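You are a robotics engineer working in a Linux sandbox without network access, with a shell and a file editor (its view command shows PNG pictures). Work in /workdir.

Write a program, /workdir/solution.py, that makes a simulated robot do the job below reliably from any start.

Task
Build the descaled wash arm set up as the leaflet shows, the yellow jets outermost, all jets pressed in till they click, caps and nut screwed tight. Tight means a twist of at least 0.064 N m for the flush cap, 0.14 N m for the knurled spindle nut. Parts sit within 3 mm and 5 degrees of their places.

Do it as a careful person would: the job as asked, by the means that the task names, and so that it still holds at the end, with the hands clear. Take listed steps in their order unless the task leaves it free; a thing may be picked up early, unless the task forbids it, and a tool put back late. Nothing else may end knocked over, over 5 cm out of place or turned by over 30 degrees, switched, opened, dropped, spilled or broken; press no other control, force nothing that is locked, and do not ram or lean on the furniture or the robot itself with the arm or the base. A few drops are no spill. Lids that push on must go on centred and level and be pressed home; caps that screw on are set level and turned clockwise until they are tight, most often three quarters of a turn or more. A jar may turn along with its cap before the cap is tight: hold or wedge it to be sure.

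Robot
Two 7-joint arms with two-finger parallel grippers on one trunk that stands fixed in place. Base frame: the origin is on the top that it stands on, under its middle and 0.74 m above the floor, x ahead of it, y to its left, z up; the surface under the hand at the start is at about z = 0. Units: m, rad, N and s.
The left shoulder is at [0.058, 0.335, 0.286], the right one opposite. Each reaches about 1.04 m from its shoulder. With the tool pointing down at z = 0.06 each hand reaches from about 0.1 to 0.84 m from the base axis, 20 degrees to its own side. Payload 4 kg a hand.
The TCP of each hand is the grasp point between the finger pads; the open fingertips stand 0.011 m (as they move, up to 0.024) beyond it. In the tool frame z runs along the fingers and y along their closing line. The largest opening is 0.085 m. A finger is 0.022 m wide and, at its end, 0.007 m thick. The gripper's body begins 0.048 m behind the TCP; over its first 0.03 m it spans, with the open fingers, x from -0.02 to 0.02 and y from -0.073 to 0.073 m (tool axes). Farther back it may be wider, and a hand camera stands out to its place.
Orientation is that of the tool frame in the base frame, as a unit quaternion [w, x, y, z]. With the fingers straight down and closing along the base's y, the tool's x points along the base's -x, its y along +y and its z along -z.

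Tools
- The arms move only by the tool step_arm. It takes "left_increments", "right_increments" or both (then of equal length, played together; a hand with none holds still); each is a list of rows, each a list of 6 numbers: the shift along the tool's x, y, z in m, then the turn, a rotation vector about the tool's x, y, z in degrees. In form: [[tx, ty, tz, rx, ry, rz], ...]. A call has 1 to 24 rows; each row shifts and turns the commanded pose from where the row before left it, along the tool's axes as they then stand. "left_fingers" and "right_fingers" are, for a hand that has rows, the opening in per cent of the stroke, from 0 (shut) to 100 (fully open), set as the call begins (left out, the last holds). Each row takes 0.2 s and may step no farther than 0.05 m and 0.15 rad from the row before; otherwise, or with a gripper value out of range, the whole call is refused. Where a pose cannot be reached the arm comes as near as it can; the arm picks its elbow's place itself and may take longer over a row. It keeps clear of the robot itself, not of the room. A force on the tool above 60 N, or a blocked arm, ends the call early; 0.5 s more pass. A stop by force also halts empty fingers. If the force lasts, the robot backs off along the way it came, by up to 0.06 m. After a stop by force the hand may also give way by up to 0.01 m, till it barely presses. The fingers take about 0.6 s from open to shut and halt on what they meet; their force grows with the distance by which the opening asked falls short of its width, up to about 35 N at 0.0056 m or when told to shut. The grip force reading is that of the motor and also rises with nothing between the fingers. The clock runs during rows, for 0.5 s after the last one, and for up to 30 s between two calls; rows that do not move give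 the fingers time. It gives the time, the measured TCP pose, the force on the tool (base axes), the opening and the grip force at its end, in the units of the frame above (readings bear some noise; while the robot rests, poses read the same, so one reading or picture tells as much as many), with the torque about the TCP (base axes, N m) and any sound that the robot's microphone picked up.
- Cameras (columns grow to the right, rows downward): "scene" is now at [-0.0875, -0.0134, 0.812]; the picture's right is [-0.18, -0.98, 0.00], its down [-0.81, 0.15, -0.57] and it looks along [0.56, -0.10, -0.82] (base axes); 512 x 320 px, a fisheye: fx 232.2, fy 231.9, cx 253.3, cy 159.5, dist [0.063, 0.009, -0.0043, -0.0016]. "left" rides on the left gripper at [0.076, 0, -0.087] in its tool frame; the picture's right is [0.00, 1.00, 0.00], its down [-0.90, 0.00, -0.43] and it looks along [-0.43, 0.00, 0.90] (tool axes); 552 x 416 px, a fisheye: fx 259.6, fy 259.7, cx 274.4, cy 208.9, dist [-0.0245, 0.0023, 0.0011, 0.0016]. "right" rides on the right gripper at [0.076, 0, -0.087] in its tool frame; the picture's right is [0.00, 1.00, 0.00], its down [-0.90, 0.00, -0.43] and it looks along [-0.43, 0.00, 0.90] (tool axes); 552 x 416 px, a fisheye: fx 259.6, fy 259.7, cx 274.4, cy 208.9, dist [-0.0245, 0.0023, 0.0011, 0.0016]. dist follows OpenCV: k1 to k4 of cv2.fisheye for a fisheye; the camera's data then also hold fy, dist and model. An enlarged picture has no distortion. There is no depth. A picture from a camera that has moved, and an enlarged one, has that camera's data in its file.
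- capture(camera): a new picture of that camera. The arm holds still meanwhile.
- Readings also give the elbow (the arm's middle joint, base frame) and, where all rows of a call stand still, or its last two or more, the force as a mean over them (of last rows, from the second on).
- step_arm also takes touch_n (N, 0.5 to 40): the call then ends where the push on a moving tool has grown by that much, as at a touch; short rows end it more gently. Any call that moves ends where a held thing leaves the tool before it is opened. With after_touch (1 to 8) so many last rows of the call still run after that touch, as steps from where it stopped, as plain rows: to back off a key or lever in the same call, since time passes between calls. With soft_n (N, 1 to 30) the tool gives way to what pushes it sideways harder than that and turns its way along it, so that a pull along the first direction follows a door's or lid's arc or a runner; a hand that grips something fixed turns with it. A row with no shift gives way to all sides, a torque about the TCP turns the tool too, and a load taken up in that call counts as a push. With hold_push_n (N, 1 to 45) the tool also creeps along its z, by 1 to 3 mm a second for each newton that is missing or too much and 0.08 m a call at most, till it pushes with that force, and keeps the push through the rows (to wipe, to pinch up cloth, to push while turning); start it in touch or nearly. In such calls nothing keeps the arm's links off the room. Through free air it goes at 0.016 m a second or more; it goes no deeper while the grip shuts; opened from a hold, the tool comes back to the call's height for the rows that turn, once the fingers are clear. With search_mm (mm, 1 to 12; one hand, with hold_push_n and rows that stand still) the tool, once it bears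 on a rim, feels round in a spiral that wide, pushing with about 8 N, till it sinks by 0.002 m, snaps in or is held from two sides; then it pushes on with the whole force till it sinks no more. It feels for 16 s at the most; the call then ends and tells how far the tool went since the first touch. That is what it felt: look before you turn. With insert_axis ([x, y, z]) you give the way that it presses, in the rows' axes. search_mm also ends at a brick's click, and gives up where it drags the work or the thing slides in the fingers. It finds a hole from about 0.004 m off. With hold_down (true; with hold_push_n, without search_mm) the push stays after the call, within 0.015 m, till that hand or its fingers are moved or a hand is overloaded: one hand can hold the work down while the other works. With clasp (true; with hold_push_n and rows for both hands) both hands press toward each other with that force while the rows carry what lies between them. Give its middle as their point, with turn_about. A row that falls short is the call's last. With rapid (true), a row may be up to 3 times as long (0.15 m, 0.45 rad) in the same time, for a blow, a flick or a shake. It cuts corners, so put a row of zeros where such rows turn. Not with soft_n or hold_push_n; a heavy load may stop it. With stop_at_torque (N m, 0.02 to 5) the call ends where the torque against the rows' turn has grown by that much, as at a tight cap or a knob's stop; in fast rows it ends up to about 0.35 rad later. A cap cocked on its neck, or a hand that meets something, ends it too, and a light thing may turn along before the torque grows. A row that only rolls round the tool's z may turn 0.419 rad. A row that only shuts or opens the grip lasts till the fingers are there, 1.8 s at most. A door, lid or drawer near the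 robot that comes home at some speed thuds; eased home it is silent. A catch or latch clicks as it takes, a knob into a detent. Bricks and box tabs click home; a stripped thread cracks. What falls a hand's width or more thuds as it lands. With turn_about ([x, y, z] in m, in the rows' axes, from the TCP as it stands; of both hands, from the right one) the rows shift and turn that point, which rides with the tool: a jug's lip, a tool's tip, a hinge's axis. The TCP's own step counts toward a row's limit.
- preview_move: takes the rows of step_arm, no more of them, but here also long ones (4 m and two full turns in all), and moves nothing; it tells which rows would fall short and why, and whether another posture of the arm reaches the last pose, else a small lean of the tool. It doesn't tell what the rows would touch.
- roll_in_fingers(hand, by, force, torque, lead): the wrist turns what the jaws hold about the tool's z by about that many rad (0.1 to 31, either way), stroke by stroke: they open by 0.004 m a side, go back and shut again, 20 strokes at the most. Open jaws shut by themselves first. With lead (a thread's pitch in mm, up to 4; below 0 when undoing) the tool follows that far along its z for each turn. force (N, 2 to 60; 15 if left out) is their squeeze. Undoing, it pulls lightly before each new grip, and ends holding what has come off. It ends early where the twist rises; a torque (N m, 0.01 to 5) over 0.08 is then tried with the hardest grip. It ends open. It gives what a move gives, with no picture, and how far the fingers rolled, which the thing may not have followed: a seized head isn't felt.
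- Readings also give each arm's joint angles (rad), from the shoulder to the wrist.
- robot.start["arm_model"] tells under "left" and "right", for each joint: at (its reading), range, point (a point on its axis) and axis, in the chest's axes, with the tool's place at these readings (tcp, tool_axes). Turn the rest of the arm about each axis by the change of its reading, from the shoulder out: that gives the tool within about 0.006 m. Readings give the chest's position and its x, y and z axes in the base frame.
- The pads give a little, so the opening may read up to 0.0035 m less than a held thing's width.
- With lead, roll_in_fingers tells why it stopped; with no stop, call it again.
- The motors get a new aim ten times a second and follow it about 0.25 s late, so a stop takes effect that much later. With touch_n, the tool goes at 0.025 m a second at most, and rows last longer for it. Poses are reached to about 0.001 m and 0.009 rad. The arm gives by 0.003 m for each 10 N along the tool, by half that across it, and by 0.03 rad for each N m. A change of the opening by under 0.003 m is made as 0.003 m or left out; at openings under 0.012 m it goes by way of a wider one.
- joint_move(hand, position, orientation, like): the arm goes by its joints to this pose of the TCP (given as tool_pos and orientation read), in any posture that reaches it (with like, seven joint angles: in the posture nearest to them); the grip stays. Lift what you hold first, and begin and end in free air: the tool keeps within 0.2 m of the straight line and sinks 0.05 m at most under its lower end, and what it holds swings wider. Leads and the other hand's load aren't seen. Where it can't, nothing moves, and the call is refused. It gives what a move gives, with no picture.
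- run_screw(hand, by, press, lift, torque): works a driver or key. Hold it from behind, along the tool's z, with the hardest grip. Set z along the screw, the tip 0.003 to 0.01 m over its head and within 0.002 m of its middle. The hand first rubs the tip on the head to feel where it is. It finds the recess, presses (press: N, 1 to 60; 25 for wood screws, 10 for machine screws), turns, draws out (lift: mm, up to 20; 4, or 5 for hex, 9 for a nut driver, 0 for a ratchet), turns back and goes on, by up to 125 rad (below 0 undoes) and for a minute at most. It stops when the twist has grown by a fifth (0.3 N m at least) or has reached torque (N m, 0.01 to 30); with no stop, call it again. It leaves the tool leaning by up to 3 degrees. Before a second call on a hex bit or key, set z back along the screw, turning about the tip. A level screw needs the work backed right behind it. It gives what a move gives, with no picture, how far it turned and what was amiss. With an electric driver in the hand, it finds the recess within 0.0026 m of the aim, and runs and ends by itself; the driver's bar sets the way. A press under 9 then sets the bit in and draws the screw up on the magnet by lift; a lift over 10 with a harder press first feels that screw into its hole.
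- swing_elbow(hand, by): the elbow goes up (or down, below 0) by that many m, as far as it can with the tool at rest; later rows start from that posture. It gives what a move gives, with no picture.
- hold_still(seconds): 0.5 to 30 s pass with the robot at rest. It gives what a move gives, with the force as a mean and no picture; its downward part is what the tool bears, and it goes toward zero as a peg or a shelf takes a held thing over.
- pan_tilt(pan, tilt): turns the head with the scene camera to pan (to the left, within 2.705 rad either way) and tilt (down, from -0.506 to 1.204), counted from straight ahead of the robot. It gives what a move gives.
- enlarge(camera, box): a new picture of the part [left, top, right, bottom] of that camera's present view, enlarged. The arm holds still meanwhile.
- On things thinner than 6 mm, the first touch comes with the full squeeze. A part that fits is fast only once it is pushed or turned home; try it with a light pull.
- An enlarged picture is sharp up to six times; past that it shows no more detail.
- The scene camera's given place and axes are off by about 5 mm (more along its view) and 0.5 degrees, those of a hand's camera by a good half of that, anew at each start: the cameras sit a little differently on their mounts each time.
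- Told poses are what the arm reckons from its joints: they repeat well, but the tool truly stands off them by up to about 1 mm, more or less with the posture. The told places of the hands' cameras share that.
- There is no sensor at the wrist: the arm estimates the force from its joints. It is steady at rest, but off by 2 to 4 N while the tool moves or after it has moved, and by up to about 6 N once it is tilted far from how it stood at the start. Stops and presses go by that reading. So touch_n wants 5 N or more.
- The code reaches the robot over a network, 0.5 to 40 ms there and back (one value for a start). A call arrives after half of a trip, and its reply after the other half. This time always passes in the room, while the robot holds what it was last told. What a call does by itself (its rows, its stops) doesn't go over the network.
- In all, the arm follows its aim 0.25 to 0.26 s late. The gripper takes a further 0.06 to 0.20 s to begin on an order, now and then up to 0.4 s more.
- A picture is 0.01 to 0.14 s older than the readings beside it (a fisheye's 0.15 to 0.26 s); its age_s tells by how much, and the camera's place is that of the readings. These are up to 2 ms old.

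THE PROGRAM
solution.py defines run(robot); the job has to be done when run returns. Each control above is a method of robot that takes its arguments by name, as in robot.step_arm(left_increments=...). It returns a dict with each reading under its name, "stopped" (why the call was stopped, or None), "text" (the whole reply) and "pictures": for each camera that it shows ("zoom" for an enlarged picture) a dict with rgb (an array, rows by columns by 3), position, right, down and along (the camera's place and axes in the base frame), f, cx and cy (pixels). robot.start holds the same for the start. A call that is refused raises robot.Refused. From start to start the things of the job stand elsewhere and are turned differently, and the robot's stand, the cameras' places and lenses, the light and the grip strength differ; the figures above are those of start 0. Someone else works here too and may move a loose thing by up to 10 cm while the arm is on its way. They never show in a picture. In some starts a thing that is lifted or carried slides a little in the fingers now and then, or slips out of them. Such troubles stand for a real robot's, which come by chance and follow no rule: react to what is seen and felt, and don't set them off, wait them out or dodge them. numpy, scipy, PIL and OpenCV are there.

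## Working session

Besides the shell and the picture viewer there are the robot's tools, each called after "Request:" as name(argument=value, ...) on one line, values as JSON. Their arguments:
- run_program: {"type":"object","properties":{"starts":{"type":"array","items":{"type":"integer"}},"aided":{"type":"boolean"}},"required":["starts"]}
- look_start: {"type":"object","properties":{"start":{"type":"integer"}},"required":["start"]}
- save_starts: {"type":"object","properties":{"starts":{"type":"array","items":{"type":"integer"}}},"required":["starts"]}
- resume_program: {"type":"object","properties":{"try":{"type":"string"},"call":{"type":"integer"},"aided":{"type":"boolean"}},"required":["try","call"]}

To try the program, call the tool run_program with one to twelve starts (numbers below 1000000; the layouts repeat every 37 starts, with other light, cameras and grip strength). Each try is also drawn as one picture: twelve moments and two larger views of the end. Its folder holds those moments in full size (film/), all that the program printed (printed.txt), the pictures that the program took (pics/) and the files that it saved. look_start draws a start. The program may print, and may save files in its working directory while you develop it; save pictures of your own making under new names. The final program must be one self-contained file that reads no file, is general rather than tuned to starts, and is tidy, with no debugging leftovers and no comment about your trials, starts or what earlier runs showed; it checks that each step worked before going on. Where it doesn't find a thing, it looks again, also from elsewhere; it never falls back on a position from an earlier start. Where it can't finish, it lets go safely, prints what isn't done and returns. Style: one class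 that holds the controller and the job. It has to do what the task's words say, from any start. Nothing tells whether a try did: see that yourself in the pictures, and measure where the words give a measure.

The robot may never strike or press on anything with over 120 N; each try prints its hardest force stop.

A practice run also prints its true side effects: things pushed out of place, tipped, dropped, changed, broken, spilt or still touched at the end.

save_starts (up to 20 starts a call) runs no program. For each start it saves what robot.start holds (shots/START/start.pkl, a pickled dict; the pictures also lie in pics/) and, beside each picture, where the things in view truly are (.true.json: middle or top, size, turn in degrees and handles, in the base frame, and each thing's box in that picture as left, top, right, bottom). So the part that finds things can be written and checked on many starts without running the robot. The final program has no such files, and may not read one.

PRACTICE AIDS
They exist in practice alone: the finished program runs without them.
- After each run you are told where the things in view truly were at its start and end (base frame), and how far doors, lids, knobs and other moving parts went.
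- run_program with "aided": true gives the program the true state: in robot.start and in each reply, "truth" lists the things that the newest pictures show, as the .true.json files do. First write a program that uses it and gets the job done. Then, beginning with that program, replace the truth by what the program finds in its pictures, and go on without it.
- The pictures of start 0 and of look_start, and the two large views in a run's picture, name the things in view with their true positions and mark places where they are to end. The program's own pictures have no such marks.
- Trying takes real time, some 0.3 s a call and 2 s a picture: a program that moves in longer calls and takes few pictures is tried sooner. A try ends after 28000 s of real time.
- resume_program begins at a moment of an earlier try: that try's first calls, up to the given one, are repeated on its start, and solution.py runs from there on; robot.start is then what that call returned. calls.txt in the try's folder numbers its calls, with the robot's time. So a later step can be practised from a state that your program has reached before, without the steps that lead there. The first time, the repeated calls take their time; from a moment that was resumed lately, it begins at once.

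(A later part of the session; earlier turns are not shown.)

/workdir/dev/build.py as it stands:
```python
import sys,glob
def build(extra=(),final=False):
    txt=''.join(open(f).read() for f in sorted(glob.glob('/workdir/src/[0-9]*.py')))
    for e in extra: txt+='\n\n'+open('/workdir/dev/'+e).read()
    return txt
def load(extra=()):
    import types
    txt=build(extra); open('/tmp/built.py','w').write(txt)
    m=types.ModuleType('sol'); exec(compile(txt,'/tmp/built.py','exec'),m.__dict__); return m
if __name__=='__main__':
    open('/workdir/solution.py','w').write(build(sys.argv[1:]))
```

```bash
cd /workdir; sed -n 1,60p runs/043_start35/log.txt | cut -c1-190
```

```text
[839 1372] === STEP cap (0.1 -178.8 58.0|0.00 0.00 1.00 y0.00) cpu 1
[839 1372] ASIDE cap (59.8 -214.9 20.0|0.02 0.00 -1.00 y-0.06)
[839 1372] take cap right (120, 1, False) open 44.2 cost 2.2 (59.8 -214.9 20.0|0.02 0.00 -1.00 y-0.06)
[852 1396]    hover fit 0.84 [106] [-0.11  0.42 -0.03] gap 27.7
[859 1410]    grip sup 0.70 v[107] 1 moved [-1.24  0.11  0.82] [-0.03  0.49 -0.05] (113.2 184.6 38.8|0.86 -0.50 -0.01 y-6.49) 
[863 1414]    lower to 19.1 left -0.2 (112.5 184.6 18.9|0.87 -0.50 0.00 y-35.36) F [-1.  -2.3  0.4] 
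[864 1416]    lower to 13.1 left 1.2 (112.4 185.0 14.3|0.87 -0.50 -0.00 y-37.69) F [ 0.5 -2.1  1.2] 
[873 1430] measure cap True sup 0.72 v[108, 109] (114.0 186.0 14.3|0.87 -0.49 -0.00 y-31.29) 
[873 1430] aside done True
[873 1430] ASIDE cap (171.1 -266.1 8.6|-0.00 -0.00 1.00 y-47.59)
[873 1430] take cap right (0, 0, False) open 44.2 cost 0.4 (171.1 -266.1 8.6|-0.00 -0.00 1.00 y-47.59)
[885 1452]    hover fit 0.87 [110] [ 0.3 -0.1 -0.1] gap 27.7
[890 1456]    grip sup 0.75 v[111] 1 moved [-1.04 -0.    1.12] [ 0.   -0.17 -0.  ] (240.4 79.9 23.5|-0.01 -0.00 1.00 y-44.87) 
[894 1460]    lower to 5.0 left -0.2 (240.5 79.9 4.8|0.00 -0.01 1.00 y-45.34) F [-1.3 -0.8  0.9] 
[895 1462]    lower to -1.0 left 0.5 (240.9 80.0 -0.5|0.00 -0.01 1.00 y-45.23) F [-0.7 -1.2  2.5] 
[904 1476] measure cap True sup 0.76 v[112, 113] (240.8 80.1 0.1|-0.00 -0.00 1.00 y58.39) 
[904 1476] aside done True
[904 1476] take cap left (0, 0, True) open 44.2 cost 0.8 (240.8 80.1 0.1|-0.00 -0.00 1.00 y58.39)
[909 1494] LEG left [0.831, 0.014, -1.162, 0.412, 0.059, 0.482, -1.695] [0.699, 0.0, -0.001, 0.196, 0.008, 0.152, -1.49] now [0.175, 0.019, -0.602, 0.182, 0.103, 0.15, -1.513] other [0.538, 
[923 1514]    hover fit 0.86 [114] [ 0.03  0.11 -0.05] gap 27.7
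[929 1520]    grip sup 0.73 v[115] 1 moved [-0.18 -0.3   0.46] [-0.02 -0.3   0.  ] (-10.8 -189.3 91.4|0.01 0.00 1.00 y44.95) 
[932 1522]    base 0.71 (-0.7 0.2 37.9|0.00 0.00 1.00 y0.16) spin (-0.2 -177.8 57.9|0.00 0.00 1.00 y44.93)
[933 1523]    lower to 72.0 left -0.9 (0.0 -177.1 71.1|0.00 -0.01 1.00 y44.84) F [-0.3 -0.1  1.4] 
[937 1528]    lower to 65.0 left 0.1 (0.6 -177.7 65.1|-0.00 -0.01 1.00 y45.20) F [-0.2  0.   1.8] 
[938 1530]    lower to 57.0 left 5.0 (0.7 -177.8 62.0|-0.01 -0.00 1.00 y45.20) F [-1.  -1.7  3.2] stop
[939 1534]    step_arm None  (0.8 -176.7 88.7|0.01 0.02 -1.00 y-74.94) F [-1.5  3.9  6.1] M [0.26, -0.47, -0.2] q [ 1.14  1.08 -0.36  0.83  0.34  1.29 -0.11]
[950 1601]    roll_in_fingers 10.28 the twist at the wrist rose to the torque asked for (-0.3 -176.4 84.6|0.00 -0.00 -1.00 y-64.16) F [ 0.7 -0.2 -0.4] M [0.12, -0.06, 0.11] q [ 1.24  1.03 -0
[951 1613]    roll_in_fingers 0.035 the twist at the wrist rose to the torque asked for (-0.1 -176.8 84.7|0.01 -0.00 -1.00 y-72.24) F [-0.1 -0.7  1.2] M [0.29, -0.05, -0.38] q [ 1.23  1.03 -
[952 1624]    roll_in_fingers 0.035 the twist at the wrist rose to the torque asked for (-0.5 -176.5 84.9|0.01 -0.01 -1.00 y-78.61) F [0.2 0.1 1. ] M [0.22, 0.12, -0.08] q [ 1.22  1.03 -0.12
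[955 1628] tightened True
[961 1639] measure cap True sup 0.84 v[116, 117] (-0.5 -177.7 58.6|-0.00 0.00 1.00 y0.00) 
[961 1639] === STEP cap (-0.9 177.2 58.0|0.00 0.00 1.00 y0.00) cpu 9
[961 1639] ASIDE cap (114.0 186.0 14.3|0.87 -0.49 -0.00 y-31.29)
[961 1639] take cap right (64, 0, True) open 44.2 cost 1.4 (114.0 186.0 14.3|0.87 -0.49 -0.00 y-31.29)
[977 1674]    hover fit 0.74 [118] [-0.08 -0.06 -0.06] gap 28.1
[985 1690]    grip sup 0.84 v[119] 1 moved [ 0.04 -0.65  0.91] [0.03 0.18 0.06] (-140.3 -40.6 24.6|-0.00 0.00 1.00 y75.02) 
[989 1693]    lower to 5.0 left 0.8 (-138.8 -40.1 5.8|-0.00 0.00 1.00 y74.97) F [-1.7  0.  -1.5] 
[990 1695]    lower to -1.0 left 0.6 (-139.2 -40.1 -0.4|0.00 0.00 1.00 y74.98) F [-1.4  0.8  1.9] 
[1001 1710] measure cap True sup 0.81 v[120, 121] (-139.1 -39.7 0.0|-0.00 0.00 1.00 y-0.06) 
[1001 1710] aside done True
[1001 1710] take cap left (0, 0, True) open 44.2 cost 0.7 (-139.1 -39.7 0.0|-0.00 0.00 1.00 y-0.06)
[1006 1726] LEG left [0.468, 0.009, -1.429, 2.15, -0.859, 1.651, -2.311] [0.882, 0.0, -0.202, 2.214, -0.452, 1.635, -1.189] now [0.382, 0.016, -0.698, 2.203, -0.445, 1.634, -1.194] other [-1
[1019 1745]    hover fit 0.88 [122] [ 0.13  0.03 -0.04] gap 28.1
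[1025 1752]    grip sup 0.81 v[123] 1 moved [-0.01 -0.28  0.42] [-0.04 -0.28 -0.  ] (-5.2 163.1 92.1|0.00 0.00 1.00 y74.80) 
[1028 1754]    base 0.67 (0.4 0.5 38.0|0.00 0.00 1.00 y0.10) spin (0.1 178.5 58.0|0.00 0.00 1.00 y74.87)
[1029 1755]    lower to 72.0 left -0.1 (0.6 178.2 71.9|-0.00 0.01 1.00 y74.80) F [ 0.1 -1.   2.3] 
[1033 1759]    lower to 65.0 left -0.0 (-0.5 178.5 65.0|-0.01 0.00 1.00 y74.80) F [ 0.7 -0.3  1.7] 
[1034 1761]    lower to 57.0 left 4.9 (-0.4 178.2 61.9|0.00 0.01 1.00 y74.80) F [ 1.5 -1.5  2.6] stop
[1035 1762]    step_arm None stopped in row 2 (left hand): the torque grew by the amount asked; the (-0.4 178.1 89.5|0.00 0.00 -1.00 y60.77) F [-0.5 -0.2  2.3] M [0.21, 0.22, -0.15] q [ 0.9 
[1045 1830]    roll_in_fingers 12.374 the twist at the wrist rose to the torque asked for (1.4 178.8 86.0|0.00 -0.00 -1.00 y-57.69) F [ 0.2 -0.2  0.9] M [0.14, 0.08, -0.15] q [ 0.64  0.47 -0
[1046 1841]    roll_in_fingers 0.035 the twist at the wrist rose to the torque asked for (0.9 178.7 86.0|0.00 -0.00 -1.00 y-60.72) F [0.4 0.9 1.4] M [0.04, 0.0, -0.01] q [ 0.63  0.47 -0.4   
[1047 1853]    roll_in_fingers 0.035 the twist at the wrist rose to the torque asked for (1.2 178.8 86.0|0.00 -0.00 -1.00 y-65.97) F [0.9 0.5 0.7] M [0.31, 0.12, -0.09] q [ 0.62  0.48 -0.42 
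[1050 1856] tightened True
[1056 1867] measure cap True sup 0.78 v[124, 125] (0.1 177.9 57.5|0.00 0.00 1.00 y-0.00) 
[1056 1867] === STEP spacer (0.0 0.0 71.0|0.00 0.00 1.00 y0.00) cpu 15
[1056 1867] take spacer left (35, 0, True) open 47.8 cost 0.8 (216.2 404.5 0.3|-0.00 -0.01 1.00 y-0.06)
[1069 1889]    hover fit 0.91 [126] [ 0.05  0.11 -0.  ] gap 32.0
[1075 1896]    grip sup 0.91 v[127] 1 moved [0.33 0.7  0.19] [-0.1  -0.21 -0.07] (-23.9 5.8 176.2|0.01 0.01 1.00 y-14.80) 
[1078 1898]    base 0.73 (-0.2 -0.3 -0.0|0.00 0.00 1.00 y-0.01) spin (-0.2 -0.3 71.0|0.00 0.00 1.00 y-15.06)
[1079 1900]    lower to 156.0 left -0.9 (-0.0 0.2 155.1|-0.00 0.00 1.00 y-14.78) F [ 0.9 -1.2  2.5] 
```

View /workdir/runs/043_start35/film.png

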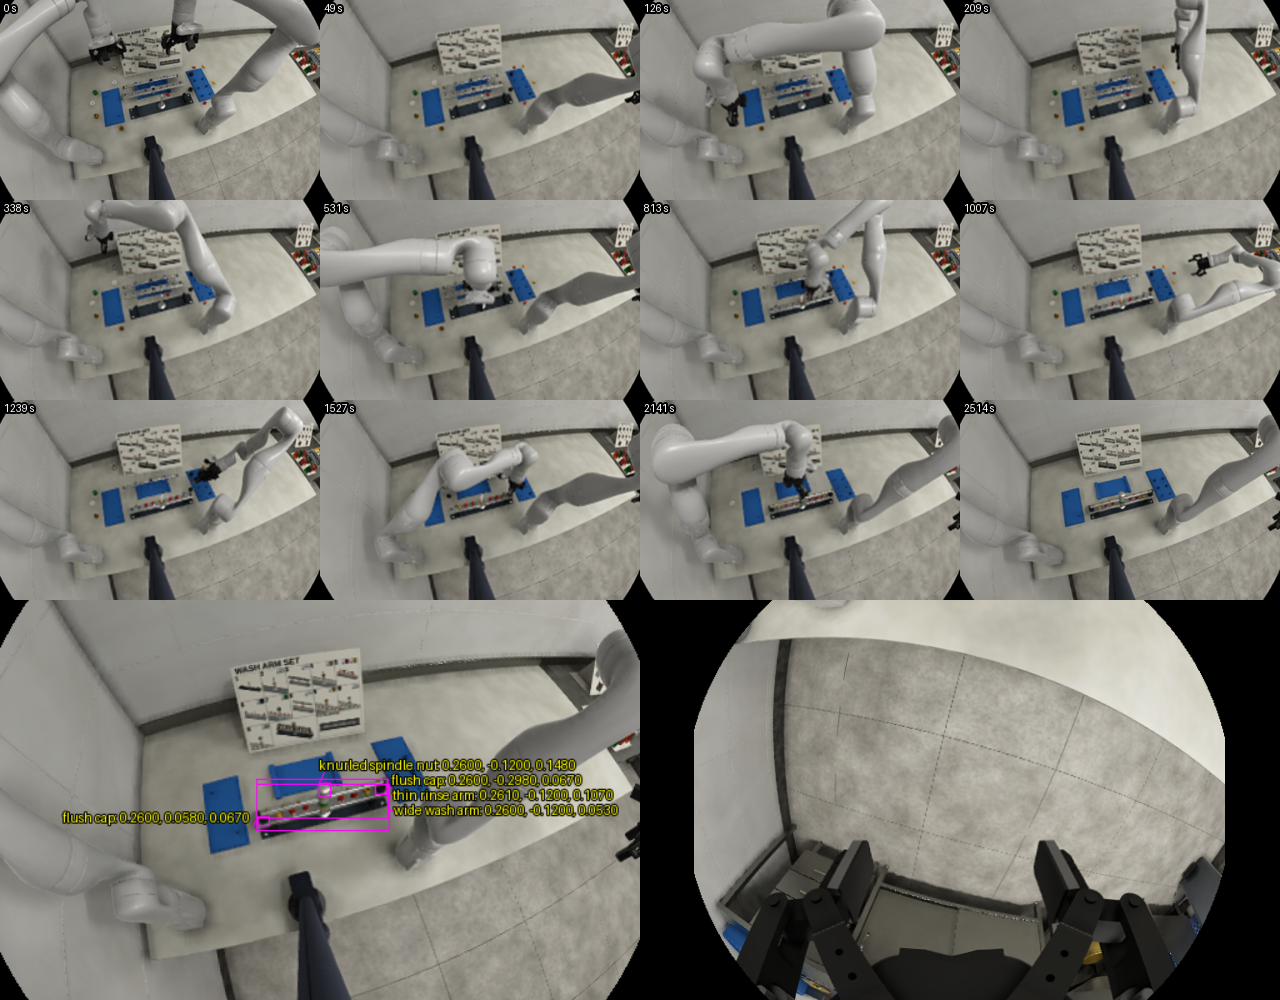

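```bash
cd /workdir; python3 dev/build.py; python3 -m py_compile solution.py; awk 'length>120{print FILENAME": "FNR}' solution.py; grep -n -i -E "truth|pickle|open\(|debug|TODO|RESUME|start [0-9]|trial|earlier run" solution.py; wc solution.py; cp solution.py dev/final_044.py; cp -r src dev/src_044; ls runs | sed 's/.*start//' | sort -n | uniq | tr '\n' ' '; ls shots | sort -n | tr '\n' ' '; df -h /workdir | tail -1
```

```text
  1983  13769 113676 solution.py
0 1 2 3 4 5 6 7 9 10 11 12 13 14 15 16 17 18 19 20 21 22 23 24 25 26 27 28 29 30 31 32 33 34 35 36 37 38 39 40 41 42 43 44 45 46 47 48 49 50 51 53 56 57 58 59 60 61 76 85 86 87 93 96 0 1 2 3 4 5 6 7 8 9 10 11 12 13 14 15 16 17 18 19 20 21 22 23 24 28 35 39 40 42 43 48 50 51 56 59 60 /dev/vda        252G   16G   66G  19% /
```

Request:
run_program(starts=[100,101,102,103,104,105,106,107,108,109,110,111])

```text
start 100: the simulator could not run this start; take another

start 101: the simulator could not run this start; take another

start 102: the simulator could not run this start; take another

start 103: the simulator could not run this start; take another

start 104: the simulator could not run this start; take another

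start 105: the simulator could not run this start; take another

start 106: the simulator could not run this start; take another

start 107: the simulator could not run this start; take another

start 108: the simulator could not run this start; take another

start 109: the simulator could not run this start; take another

start 110: the simulator could not run this start; take another

start 111: the simulator could not run this start; take another
```

```bash
cd /workdir; ls -lt runs | head -5; df -h /workdir /tmp | cat; free -g | head -2; ps aux --sort=-%cpu | head -5 | cut -c1-160
```

```text
total 632
drwxr-xr-x 4 agent agent  4096 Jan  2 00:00 044_start110
drwxr-xr-x 4 agent agent  4096 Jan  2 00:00 044_start100
drwxr-xr-x 4 agent agent  4096 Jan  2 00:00 044_start106
drwxr-xr-x 4 agent agent  4096 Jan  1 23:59 044_start101
Filesystem      Size  Used Avail Use% Mounted on
/dev/vda        252G   16G   66G  20% /
/dev/vda        252G   16G   66G  20% /
               total        used        free      shared  buff/cache   available
Mem:               3           0           3           0           0           3
USER       PID %CPU %MEM    VSZ   RSS TTY      STAT START   TIME COMMAND
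root        51  0.5  0.0      0     0 ?        S    Jan01   4:58 [kswapd0]
root         1  0.5  0.3  68872 15948 ?        S<Ll Jan01   4:30 /process_api --firecracker-init --addr 0.0.0.0:2024 --max-ws-buffer-size 32768 --block-local-co
root      5771  0.4  0.0      0     0 ?        I    Jan01   2:24 [kdamond.0]
```

Request:
run_program(starts=[112])

```text
start 112: the program ran to its end; ended at 2261 s after 1172 calls; force stops 0; side effects: none; picture: runs/045_start112/film.png
truly, at the start (base frame, m): wide wash arm middle [0.186, -0.043, 0.02], turned -97.0 degrees; thin rinse arm middle [0.343, 0.002, 0.026], turned -80.0 degrees; thrust washer middle [0.464, 0.165, 0.004], turned 3.0 degrees; thrust washer middle [0.278, 0.269, 0.012], turned -68.0 degrees; hub bush middle [0.17, 0.314, 0.014], turned -80.0 degrees; hub bush middle [0.342, 0.252, 0.022], turned 35.0 degrees; hub spacer middle [0.375, 0.411, 0.012], turned 9.0 degrees; drive jet middle [0.377, -0.447, 0.01], turned 84.0 degrees; wash jet middle [0.323, -0.45, 0.01], turned 96.0 degrees; wash jet middle [0.488, -0.336, 0.01], turned 161.0 degrees; wash jet middle [0.304, -0.4, 0.01], turned -13.0 degrees; wash jet middle [0.526, -0.315, 0.01], turned 50.0 degrees; drive jet middle [0.428, -0.017, 0.015], turned 117.0 degrees; flush cap middle [0.452, -0.165, 0.009], turned 17.0 degrees; flush cap middle [0.346, -0.326, 0.017], turned 20.0 degrees; knurled spindle nut middle [0.144, 0.208, 0.011], turned -173.0 degrees
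truly, at the end (base frame, m): wide wash arm middle [0.26, -0.02, 0.053], turned -90.0 degrees; thin rinse arm middle [0.26, -0.021, 0.107], turned -90.0 degrees; thrust washer middle [0.26, -0.02, 0.034], turned -86.0 degrees; thrust washer middle [0.26, -0.02, 0.132], turned -81.0 degrees; hub bush middle [0.26, -0.02, 0.115], turned -24.0 degrees; hub bush middle [0.26, -0.02, 0.058], turned -40.0 degrees; hub spacer middle [0.26, -0.02, 0.083], turned -111.0 degrees; drive jet middle [0.261, 0.112, 0.072], turned 15.0 degrees; wash jet middle [0.26, -0.112, 0.072], turned -165.0 degrees; wash jet middle [0.26, -0.072, 0.072], turned -1.0 degrees; wash jet middle [0.26, 0.072, 0.072], turned -9.0 degrees; wash jet middle [0.26, 0.032, 0.072], turned -15.0 degrees; drive jet middle [0.26, -0.152, 0.072], turned -8.0 degrees; flush cap middle [0.261, 0.158, 0.067], turned 80.0 degrees; flush cap middle [0.259, -0.198, 0.067], turned 67.0 degrees; knurled spindle nut middle [0.26, -0.02, 0.148], turned -100.0 degrees
fitting the yellow jet: the yellow jet may have moved
lining up the thin arm: the thin arm was not seen in line
The wash arm set is built.
```

```bash
cd /workdir; ls -d runs/044*; for d in runs/044*; do echo $d $(ls $d) $(ls $d/pics | wc -l) $(cat $d/printed.txt 2>/dev/null | head -3); done; cat runs/045_start112/printed.txt; tail -30 runs/045_start112/calls.txt | tr '\n' ';'
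```

```text
runs/044_start100
runs/044_start101
runs/044_start102
runs/044_start103
runs/044_start104
runs/044_start105
runs/044_start106
runs/044_start107
runs/044_start108
runs/044_start109
runs/044_start110
runs/044_start111
runs/044_start100 pics printed.txt solution.py 142
runs/044_start101 pics printed.txt solution.py 142
runs/044_start102 pics printed.txt solution.py 160
runs/044_start103 pics printed.txt solution.py 174
runs/044_start104 pics printed.txt solution.py 144
runs/044_start105 pics printed.txt solution.py 146
runs/044_start106 pics printed.txt solution.py 132
runs/044_start107 pics printed.txt solution.py 156 fitting the washer: the washer is not where it was
runs/044_start108 pics printed.txt solution.py 140
runs/044_start109 pics printed.txt solution.py 136
runs/044_start110 pics printed.txt solution.py 130
runs/044_start111 pics printed.txt solution.py 144
fitting the yellow jet: the yellow jet may have moved
lining up the thin arm: the thin arm was not seen in line
The wash arm set is built.
1143 2208.6 s joint_move;1144 2209.7 s step_arm;1145 2209.7 s enlarge;1146 2214.5 s joint_move;1147 2215.6 s step_arm;1148 2215.6 s enlarge;1149 2217.7 s joint_move;1150 2220.0 s joint_move;1151 2221.3 s step_arm;1152 2222.2 s step_arm;1153 2222.9 s step_arm;1154 2223.6 s step_arm;1155 2226.1 s step_arm;1156 2228.7 s step_arm;1157 2230.4 s step_arm;1158 2231.7 s step_arm;1159 2232.8 s step_arm;1160 2234.1 s joint_move;1161 2239.0 s joint_move;1162 2240.3 s step_arm;1163 2240.3 s enlarge;1164 2243.2 s joint_move;1165 2244.3 s step_arm;1166 2244.3 s enlarge;1167 2249.7 s joint_move;1168 2250.8 s step_arm;1169 2250.8 s enlarge;1170 2252.6 s joint_move;1171 2256.7 s joint_move;1172 2260.6 s joint_move;
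```

View /workdir/runs/045_start112/film.png

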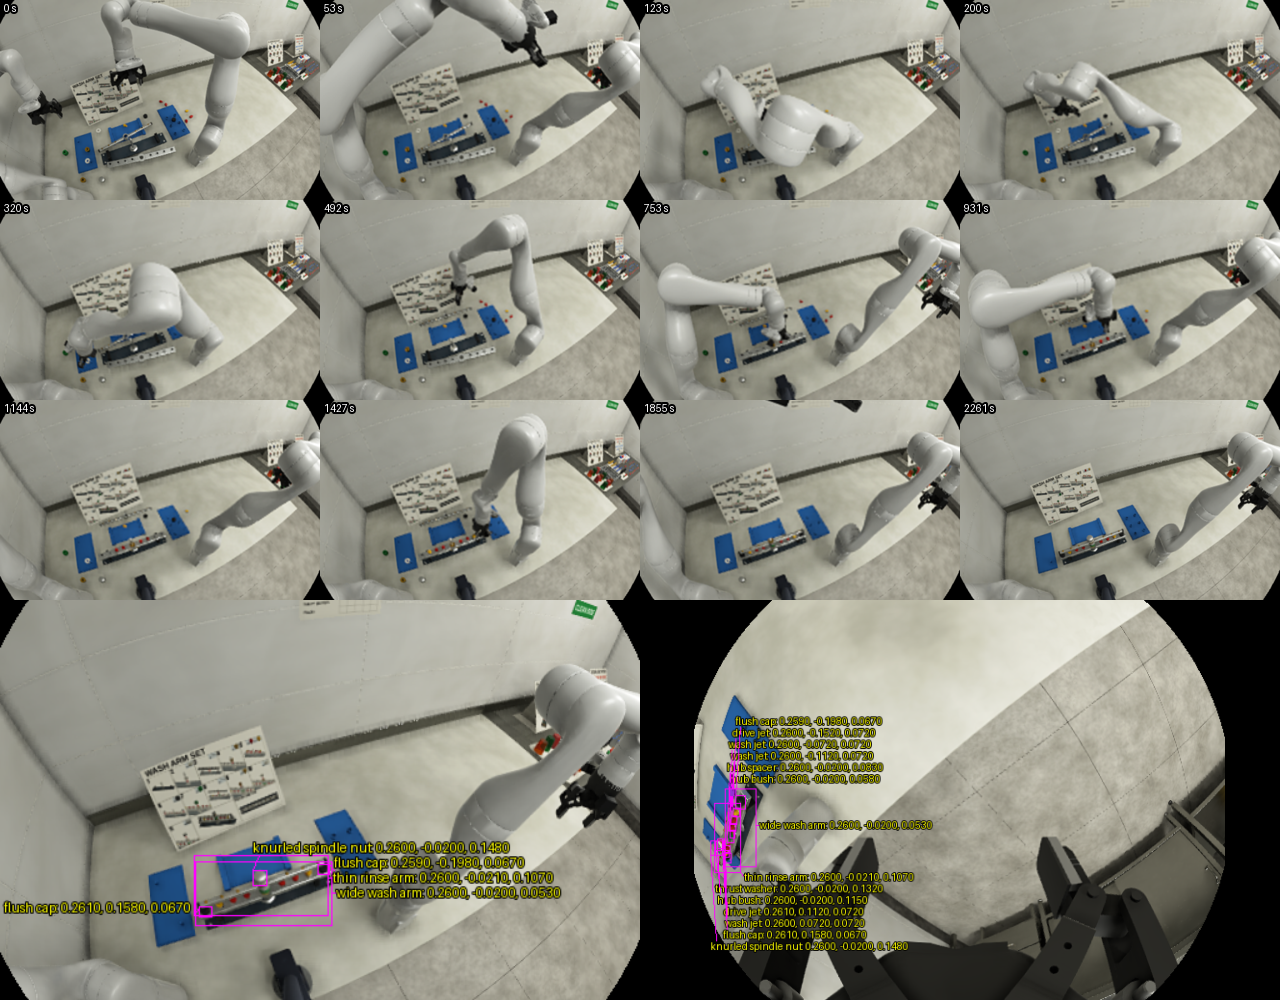

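Request:
run_program(starts=[139,146,113,114,115,116])

```text
start 139: the program ran to its end; ended at 2541 s after 1282 calls; force stops 0; side effects: none; picture: runs/046_start139/film.png
truly, at the start (base frame, m): wide wash arm middle [0.322, -0.051, 0.029], turned -95.0 degrees; thin rinse arm middle [0.392, -0.057, 0.026], turned -95.0 degrees; thrust washer middle [0.216, 0.007, 0.014], turned -19.0 degrees; thrust washer middle [0.187, 0.121, 0.014], turned -61.0 degrees; hub bush middle [0.407, 0.335, 0.014], turned 119.0 degrees; hub bush middle [0.457, 0.223, 0.014], turned -156.0 degrees; hub spacer middle [0.275, 0.217, 0.02], turned 123.0 degrees; drive jet middle [0.106, -0.192, 0.01], turned 116.0 degrees; wash jet middle [0.203, -0.498, 0.01], turned -127.0 degrees; wash jet middle [0.295, -0.477, 0.01], turned 133.0 degrees; wash jet middle [0.146, -0.25, 0.01], turned -46.0 degrees; wash jet middle [0.188, -0.261, 0.02], turned 35.0 degrees; drive jet middle [0.186, -0.097, 0.02], turned -76.0 degrees; flush cap middle [0.163, -0.167, 0.014], turned -147.0 degrees; flush cap middle [0.491, -0.373, 0.009], turned -82.0 degrees; knurled spindle nut middle [0.057, 0.237, 0.011], turned 66.0 degrees
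truly, at the end (base frame, m): wide wash arm middle [0.21, -0.071, 0.053], turned -90.0 degrees; thin rinse arm middle [0.21, -0.071, 0.107], turned -90.0 degrees; thrust washer middle [0.211, -0.07, 0.034], turned -36.0 degrees; thrust washer middle [0.21, -0.07, 0.132], turned -51.0 degrees; hub bush middle [0.21, -0.07, 0.115], turned 13.0 degrees; hub bush middle [0.21, -0.07, 0.058], turned 144.0 degrees; hub spacer middle [0.21, -0.071, 0.083], turned 33.0 degrees; drive jet middle [0.21, -0.203, 0.072], turned -31.0 degrees; wash jet middle [0.21, -0.123, 0.072], turned -45.0 degrees; wash jet middle [0.21, -0.019, 0.072], turned 29.0 degrees; wash jet middle [0.21, 0.021, 0.072], turned 38.0 degrees; wash jet middle [0.21, -0.163, 0.072], turned -39.0 degrees; drive jet middle [0.21, 0.061, 0.072], turned -10.0 degrees; flush cap middle [0.21, -0.249, 0.067], turned -121.0 degrees; flush cap middle [0.211, 0.107, 0.067], turned 64.0 degrees; knurled spindle nut middle [0.21, -0.07, 0.148], turned -53.0 degrees
The wash arm set is built.

start 146: the program ran to its end; ended at 2643 s after 1435 calls; force stops 0; side effects: none; picture: runs/046_start146/film.png
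truly, at the start (base frame, m): wide wash arm middle [0.374, -0.099, 0.029], turned -91.0 degrees; thin rinse arm middle [0.444, -0.1, 0.026], turned -91.0 degrees; thrust washer middle [0.405, 0.312, 0.004], turned 11.0 degrees; thrust washer middle [0.521, 0.143, 0.004], turned 95.0 degrees; hub bush middle [0.303, 0.291, 0.014], turned -77.0 degrees; hub bush middle [0.179, 0.142, 0.014], turned -17.0 degrees; hub spacer middle [0.476, 0.285, 0.012], turned -29.0 degrees; drive jet middle [0.327, -0.519, 0.01], turned -133.0 degrees; wash jet middle [0.323, -0.178, 0.01], turned -131.0 degrees; wash jet middle [0.488, -0.431, 0.01], turned -107.0 degrees; wash jet middle [0.201, -0.386, 0.013], turned -164.0 degrees; wash jet middle [0.188, -0.495, 0.01], turned -16.0 degrees; drive jet middle [0.479, -0.507, 0.01], turned -178.0 degrees; flush cap middle [0.32, -0.335, 0.009], turned 43.0 degrees; flush cap middle [0.431, -0.386, 0.017], turned -72.0 degrees; knurled spindle nut middle [0.654, 0.128, 0.011], turned 87.0 degrees
truly, at the end (base frame, m): wide wash arm middle [0.26, -0.12, 0.053], turned -90.0 degrees; thin rinse arm middle [0.26, -0.12, 0.107], turned -89.0 degrees; thrust washer middle [0.26, -0.12, 0.132], turned -83.0 degrees; thrust washer middle [0.26, -0.12, 0.034], turned 24.0 degrees; hub bush middle [0.26, -0.12, 0.115], turned 140.0 degrees; hub bush middle [0.26, -0.12, 0.058], turned -120.0 degrees; hub spacer middle [0.26, -0.12, 0.083], turned -135.0 degrees; drive jet middle [0.26, -0.252, 0.072], turned -60.0 degrees; wash jet middle [0.26, -0.068, 0.072], turned -25.0 degrees; wash jet middle [0.26, -0.028, 0.072], turned -8.0 degrees; wash jet middle [0.26, -0.212, 0.072], turned 116.0 degrees; wash jet middle [0.26, -0.172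, 0.072], turned -15.0 degrees; drive jet middle [0.26, 0.012, 0.072], turned 15.0 degrees; flush cap middle [0.26, 0.058, 0.067], turned -115.0 degrees; flush cap middle [0.26, -0.298, 0.067], turned -10.0 degrees; knurled spindle nut middle [0.26, -0.12, 0.148], turned 28.0 degrees
fitting the red jet: the red jet is not where it was
fitting the bush: the bush slipped out of the fingers
The wash arm set is built.

start 113: the program ran to its end; ended at 2497 s after 1318 calls; force stops 0; side effects: none; picture: runs/046_start113/film.png
truly, at the start (base frame, m): wide wash arm middle [0.388, -0.02, 0.029], turned -89.0 degrees; thin rinse arm middle [0.458, -0.018, 0.026], turned -89.0 degrees; thrust washer middle [0.129, 0.194, 0.004], turned -171.0 degrees; thrust washer middle [0.208, 0.092, 0.004], turned -104.0 degrees; hub bush middle [0.352, 0.34, 0.022], turned 28.0 degrees; hub bush middle [0.392, 0.447, 0.014], turned 132.0 degrees; hub spacer middle [0.143, 0.054, 0.012], turned 51.0 degrees; drive jet middle [0.166, -0.349, 0.01], turned -87.0 degrees; wash jet middle [0.249, -0.426, 0.01], turned -113.0 degrees; wash jet middle [0.415, -0.242, 0.009], turned 87.0 degrees; wash jet middle [0.163, -0.106, 0.01], turned -96.0 degrees; wash jet middle [0.281, -0.096, 0.02], turned -21.0 degrees; drive jet middle [0.327, -0.409, 0.009], turned -117.0 degrees; flush cap middle [0.102, -0.13, 0.009], turned -70.0 degrees; flush cap middle [0.315, -0.344, 0.017], turned 27.0 degrees; knurled spindle nut middle [0.494, 0.339, 0.015], turned -68.0 degrees
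truly, at the end (base frame, m): wide wash arm middle [0.26, -0.02, 0.053], turned -90.0 degrees; thin rinse arm middle [0.26, -0.02, 0.107], turned -90.0 degrees; thrust washer middle [0.26, -0.02, 0.132], turned 173.0 degrees; thrust washer middle [0.26, -0.02, 0.034], turned -135.0 degrees; hub bush middle [0.26, -0.02, 0.058], turned -60.0 degrees; hub bush middle [0.26, -0.02, 0.115], turned -75.0 degrees; hub spacer middle [0.26, -0.02, 0.083], turned 111.0 degrees; drive jet middle [0.26, -0.152, 0.072], turned 71.0 degrees; wash jet middle [0.26, 0.032, 0.072], turned 0.0 degrees; wash jet middle [0.26, 0.072, 0.072], turned -33.0 degrees; wash jet middle [0.26, -0.112, 0.072], turned -5.0 degrees; wash jet middle [0.26, -0.072, 0.072], turned -25.0 degrees; drive jet middle [0.261, 0.112, 0.072], turned 110.0 degrees; flush cap middle [0.261, 0.158, 0.067], turned 65.0 degrees; flush cap middle [0.259, -0.198, 0.067], turned 58.0 degrees; knurled spindle nut middle [0.26, -0.02, 0.148], turned -121.0 degrees
fitting the yellow jet: the yellow jet is not where it was
The wash arm set is built.

start 114: the program ran to its end; ended at 2409 s after 1216 calls; force stops 0; side effects: none; picture: runs/046_start114/film.png
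truly, at the start (base frame, m): wide wash arm middle [0.355, -0.012, 0.029], turned -90.0 degrees; thin rinse arm middle [0.425, -0.012, 0.026], turned -90.0 degrees; thrust washer middle [0.277, 0.035, 0.014], turned 160.0 degrees; thrust washer middle [0.261, 0.301, 0.012], turned -55.0 degrees; hub bush middle [0.357, 0.385, 0.014], turned 54.0 degrees; hub bush middle [0.07, 0.095, 0.014], turned 128.0 degrees; hub spacer middle [0.514, 0.204, 0.012], turned 19.0 degrees; drive jet middle [0.476, -0.066, 0.01], turned -68.0 degrees; wash jet middle [0.345, -0.362, 0.018], turned 157.0 degrees; wash jet middle [0.162, -0.034, 0.01], turned -178.0 degrees; wash jet middle [0.196, -0.189, 0.01], turned 170.0 degrees; wash jet middle [0.432, -0.274, 0.018], turned 155.0 degrees; drive jet middle [0.39, -0.413, 0.01], turned -114.0 degrees; flush cap middle [0.309, -0.289, 0.017], turned 130.0 degrees; flush cap middle [0.191, -0.254, 0.014], turned -81.0 degrees; knurled spindle nut middle [0.286, 0.415, 0.011], turned -87.0 degrees
truly, at the end (base frame, m): wide wash arm middle [0.26, -0.02, 0.053], turned -90.0 degrees; thin rinse arm middle [0.26, -0.02, 0.107], turned -90.0 degrees; thrust washer middle [0.26, -0.021, 0.034], turned 144.0 degrees; thrust washer middle [0.26, -0.019, 0.132], turned -91.0 degrees; hub bush middle [0.26, -0.02, 0.115], turned -57.0 degrees; hub bush middle [0.26, -0.02, 0.058], turned 118.0 degrees; hub spacer middle [0.26, -0.02, 0.083], turned -26.0 degrees; drive jet middle [0.26, -0.152, 0.072], turned -30.0 degrees; wash jet middle [0.26, -0.112, 0.072], turned -14.0 degrees; wash jet middle [0.26, 0.072, 0.072], turned -35.0 degrees; wash jet middle [0.26, -0.072, 0.072], turned -170.0 degrees; wash jet middle [0.26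, 0.032, 0.072], turned -1.0 degrees; drive jet middle [0.261, 0.112, 0.072], turned 15.0 degrees; flush cap middle [0.261, 0.158, 0.067], turned -128.0 degrees; flush cap middle [0.259, -0.198, 0.067], turned -26.0 degrees; knurled spindle nut middle [0.26, -0.02, 0.148], turned 137.0 degrees
fitting the red jet: the red jet may have moved
fitting the red jet: the red jet is not where it was
fitting the nut: the nut may have moved
The wash arm set is built.

start 115: the program ran to its end; ended at 2249 s after 1163 calls; force stops 0; side effects: none; picture: runs/046_start115/film.png
truly, at the start (base frame, m): wide wash arm middle [0.358, 0.08, 0.029], turned -90.0 degrees; thin rinse arm middle [0.454, 0.077, 0.021], turned -84.0 degrees; thrust washer middle [0.12, 0.115, 0.004], turned -138.0 degrees; thrust washer middle [0.463, 0.324, 0.009], turned 116.0 degrees; hub bush middle [0.331, 0.512, 0.014], turned -137.0 degrees; hub bush middle [0.234, 0.373, 0.022], turned -5.0 degrees; hub spacer middle [0.332, 0.318, 0.02], turned 119.0 degrees; drive jet middle [0.357, -0.219, 0.018], turned -66.0 degrees; wash jet middle [0.468, -0.141, 0.01], turned 14.0 degrees; wash jet middle [0.209, -0.308, 0.01], turned 42.0 degrees; wash jet middle [0.279, -0.323, 0.009], turned 123.0 degrees; wash jet middle [0.451, -0.296, 0.01], turned -82.0 degrees; drive jet middle [0.518, -0.309, 0.01], turned -104.0 degrees; flush cap middle [0.354, -0.338, 0.009], turned 96.0 degrees; flush cap middle [0.125, -0.213, 0.009], turned -90.0 degrees; knurled spindle nut middle [0.255, 0.421, 0.019], turned 13.0 degrees
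truly, at the end (base frame, m): wide wash arm middle [0.26, 0.08, 0.053], turned -90.0 degrees; thin rinse arm middle [0.26, 0.08, 0.107], turned -90.0 degrees; thrust washer middle [0.26, 0.08, 0.034], turned 180.0 degrees; thrust washer middle [0.26, 0.08, 0.132], turned 48.0 degrees; hub bush middle [0.26, 0.08, 0.115], turned 149.0 degrees; hub bush middle [0.26, 0.08, 0.058], turned 39.0 degrees; hub spacer middle [0.26, 0.08, 0.083], turned 164.0 degrees; drive jet middle [0.259, -0.052, 0.072], turned -30.0 degrees; wash jet middle [0.26, 0.028, 0.072], turned -29.0 degrees; wash jet middle [0.26, 0.132, 0.072], turned -15.0 degrees; wash jet middle [0.26, -0.012, 0.072], turned 162.0 degrees; wash jet middle [0.26, 0.172, 0.072], turned 25.0 degrees; drive jet middle [0.261, 0.212, 0.072], turned -15.0 degrees; flush cap middle [0.261, 0.258, 0.067], turned -125.0 degrees; flush cap middle [0.259, -0.098, 0.067], turned -75.0 degrees; knurled spindle nut middle [0.26, 0.08, 0.148], turned 156.0 degrees
The wash arm set is built.

start 116: the program ran to its end; ended at 2489 s after 1313 calls; force stops 0; side effects: none; picture: runs/046_start116/film.png
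truly, at the start (base frame, m): wide wash arm middle [0.368, -0.129, 0.029], turned -92.0 degrees; thin rinse arm middle [0.438, -0.131, 0.026], turned -92.0 degrees; thrust washer middle [0.524, 0.179, 0.004], turned -153.0 degrees; thrust washer middle [0.219, 0.076, 0.011], turned 72.0 degrees; hub bush middle [0.168, 0.208, 0.014], turned 142.0 degrees; hub bush middle [0.23, -0.041, 0.024], turned -123.0 degrees; hub spacer middle [0.153, 0.144, 0.012], turned -102.0 degrees; drive jet middle [0.29, -0.081, 0.02], turned 156.0 degrees; wash jet middle [0.176, -0.415, 0.01], turned -131.0 degrees; wash jet middle [0.187, -0.209, 0.01], turned 123.0 degrees; wash jet middle [0.183, -0.486, 0.01], turned 148.0 degrees; wash jet middle [0.268, -0.243, 0.02], turned -40.0 degrees; drive jet middle [0.156, -0.151, 0.01], turned -21.0 degrees; flush cap middle [0.424, -0.536, 0.009], turned -40.0 degrees; flush cap middle [0.331, -0.54, 0.009], turned 55.0 degrees; knurled spindle nut middle [0.117, -0.054, 0.011], turned 5.0 degrees
truly, at the end (base frame, m): wide wash arm middle [0.26, -0.12, 0.053], turned -90.0 degrees; thin rinse arm middle [0.26, -0.12, 0.107], turned -90.0 degrees; thrust washer middle [0.26, -0.12, 0.132], turned 147.0 degrees; thrust washer middle [0.26, -0.12, 0.034], turned -165.0 degrees; hub bush middle [0.26, -0.12, 0.115], turned 112.0 degrees; hub bush middle [0.26, -0.119, 0.058], turned -109.0 degrees; hub spacer middle [0.26, -0.12, 0.083], turned -57.0 degrees; drive jet middle [0.26, -0.251, 0.072], turned 22.0 degrees; wash jet middle [0.26, -0.212, 0.072], turned -60.0 degrees; wash jet middle [0.26, -0.172, 0.072], turned -179.0 degrees; wash jet middle [0.261, -0.028, 0.072], turned -18.0 degrees; wash jet middle [0.26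, -0.068, 0.072], turned -11.0 degrees; drive jet middle [0.261, 0.012, 0.072], turned 44.0 degrees; flush cap middle [0.261, 0.058, 0.067], turned 81.0 degrees; flush cap middle [0.259, -0.297, 0.067], turned 120.0 degrees; knurled spindle nut middle [0.26, -0.12, 0.148], turned 56.0 degrees
The wash arm set is built.
```

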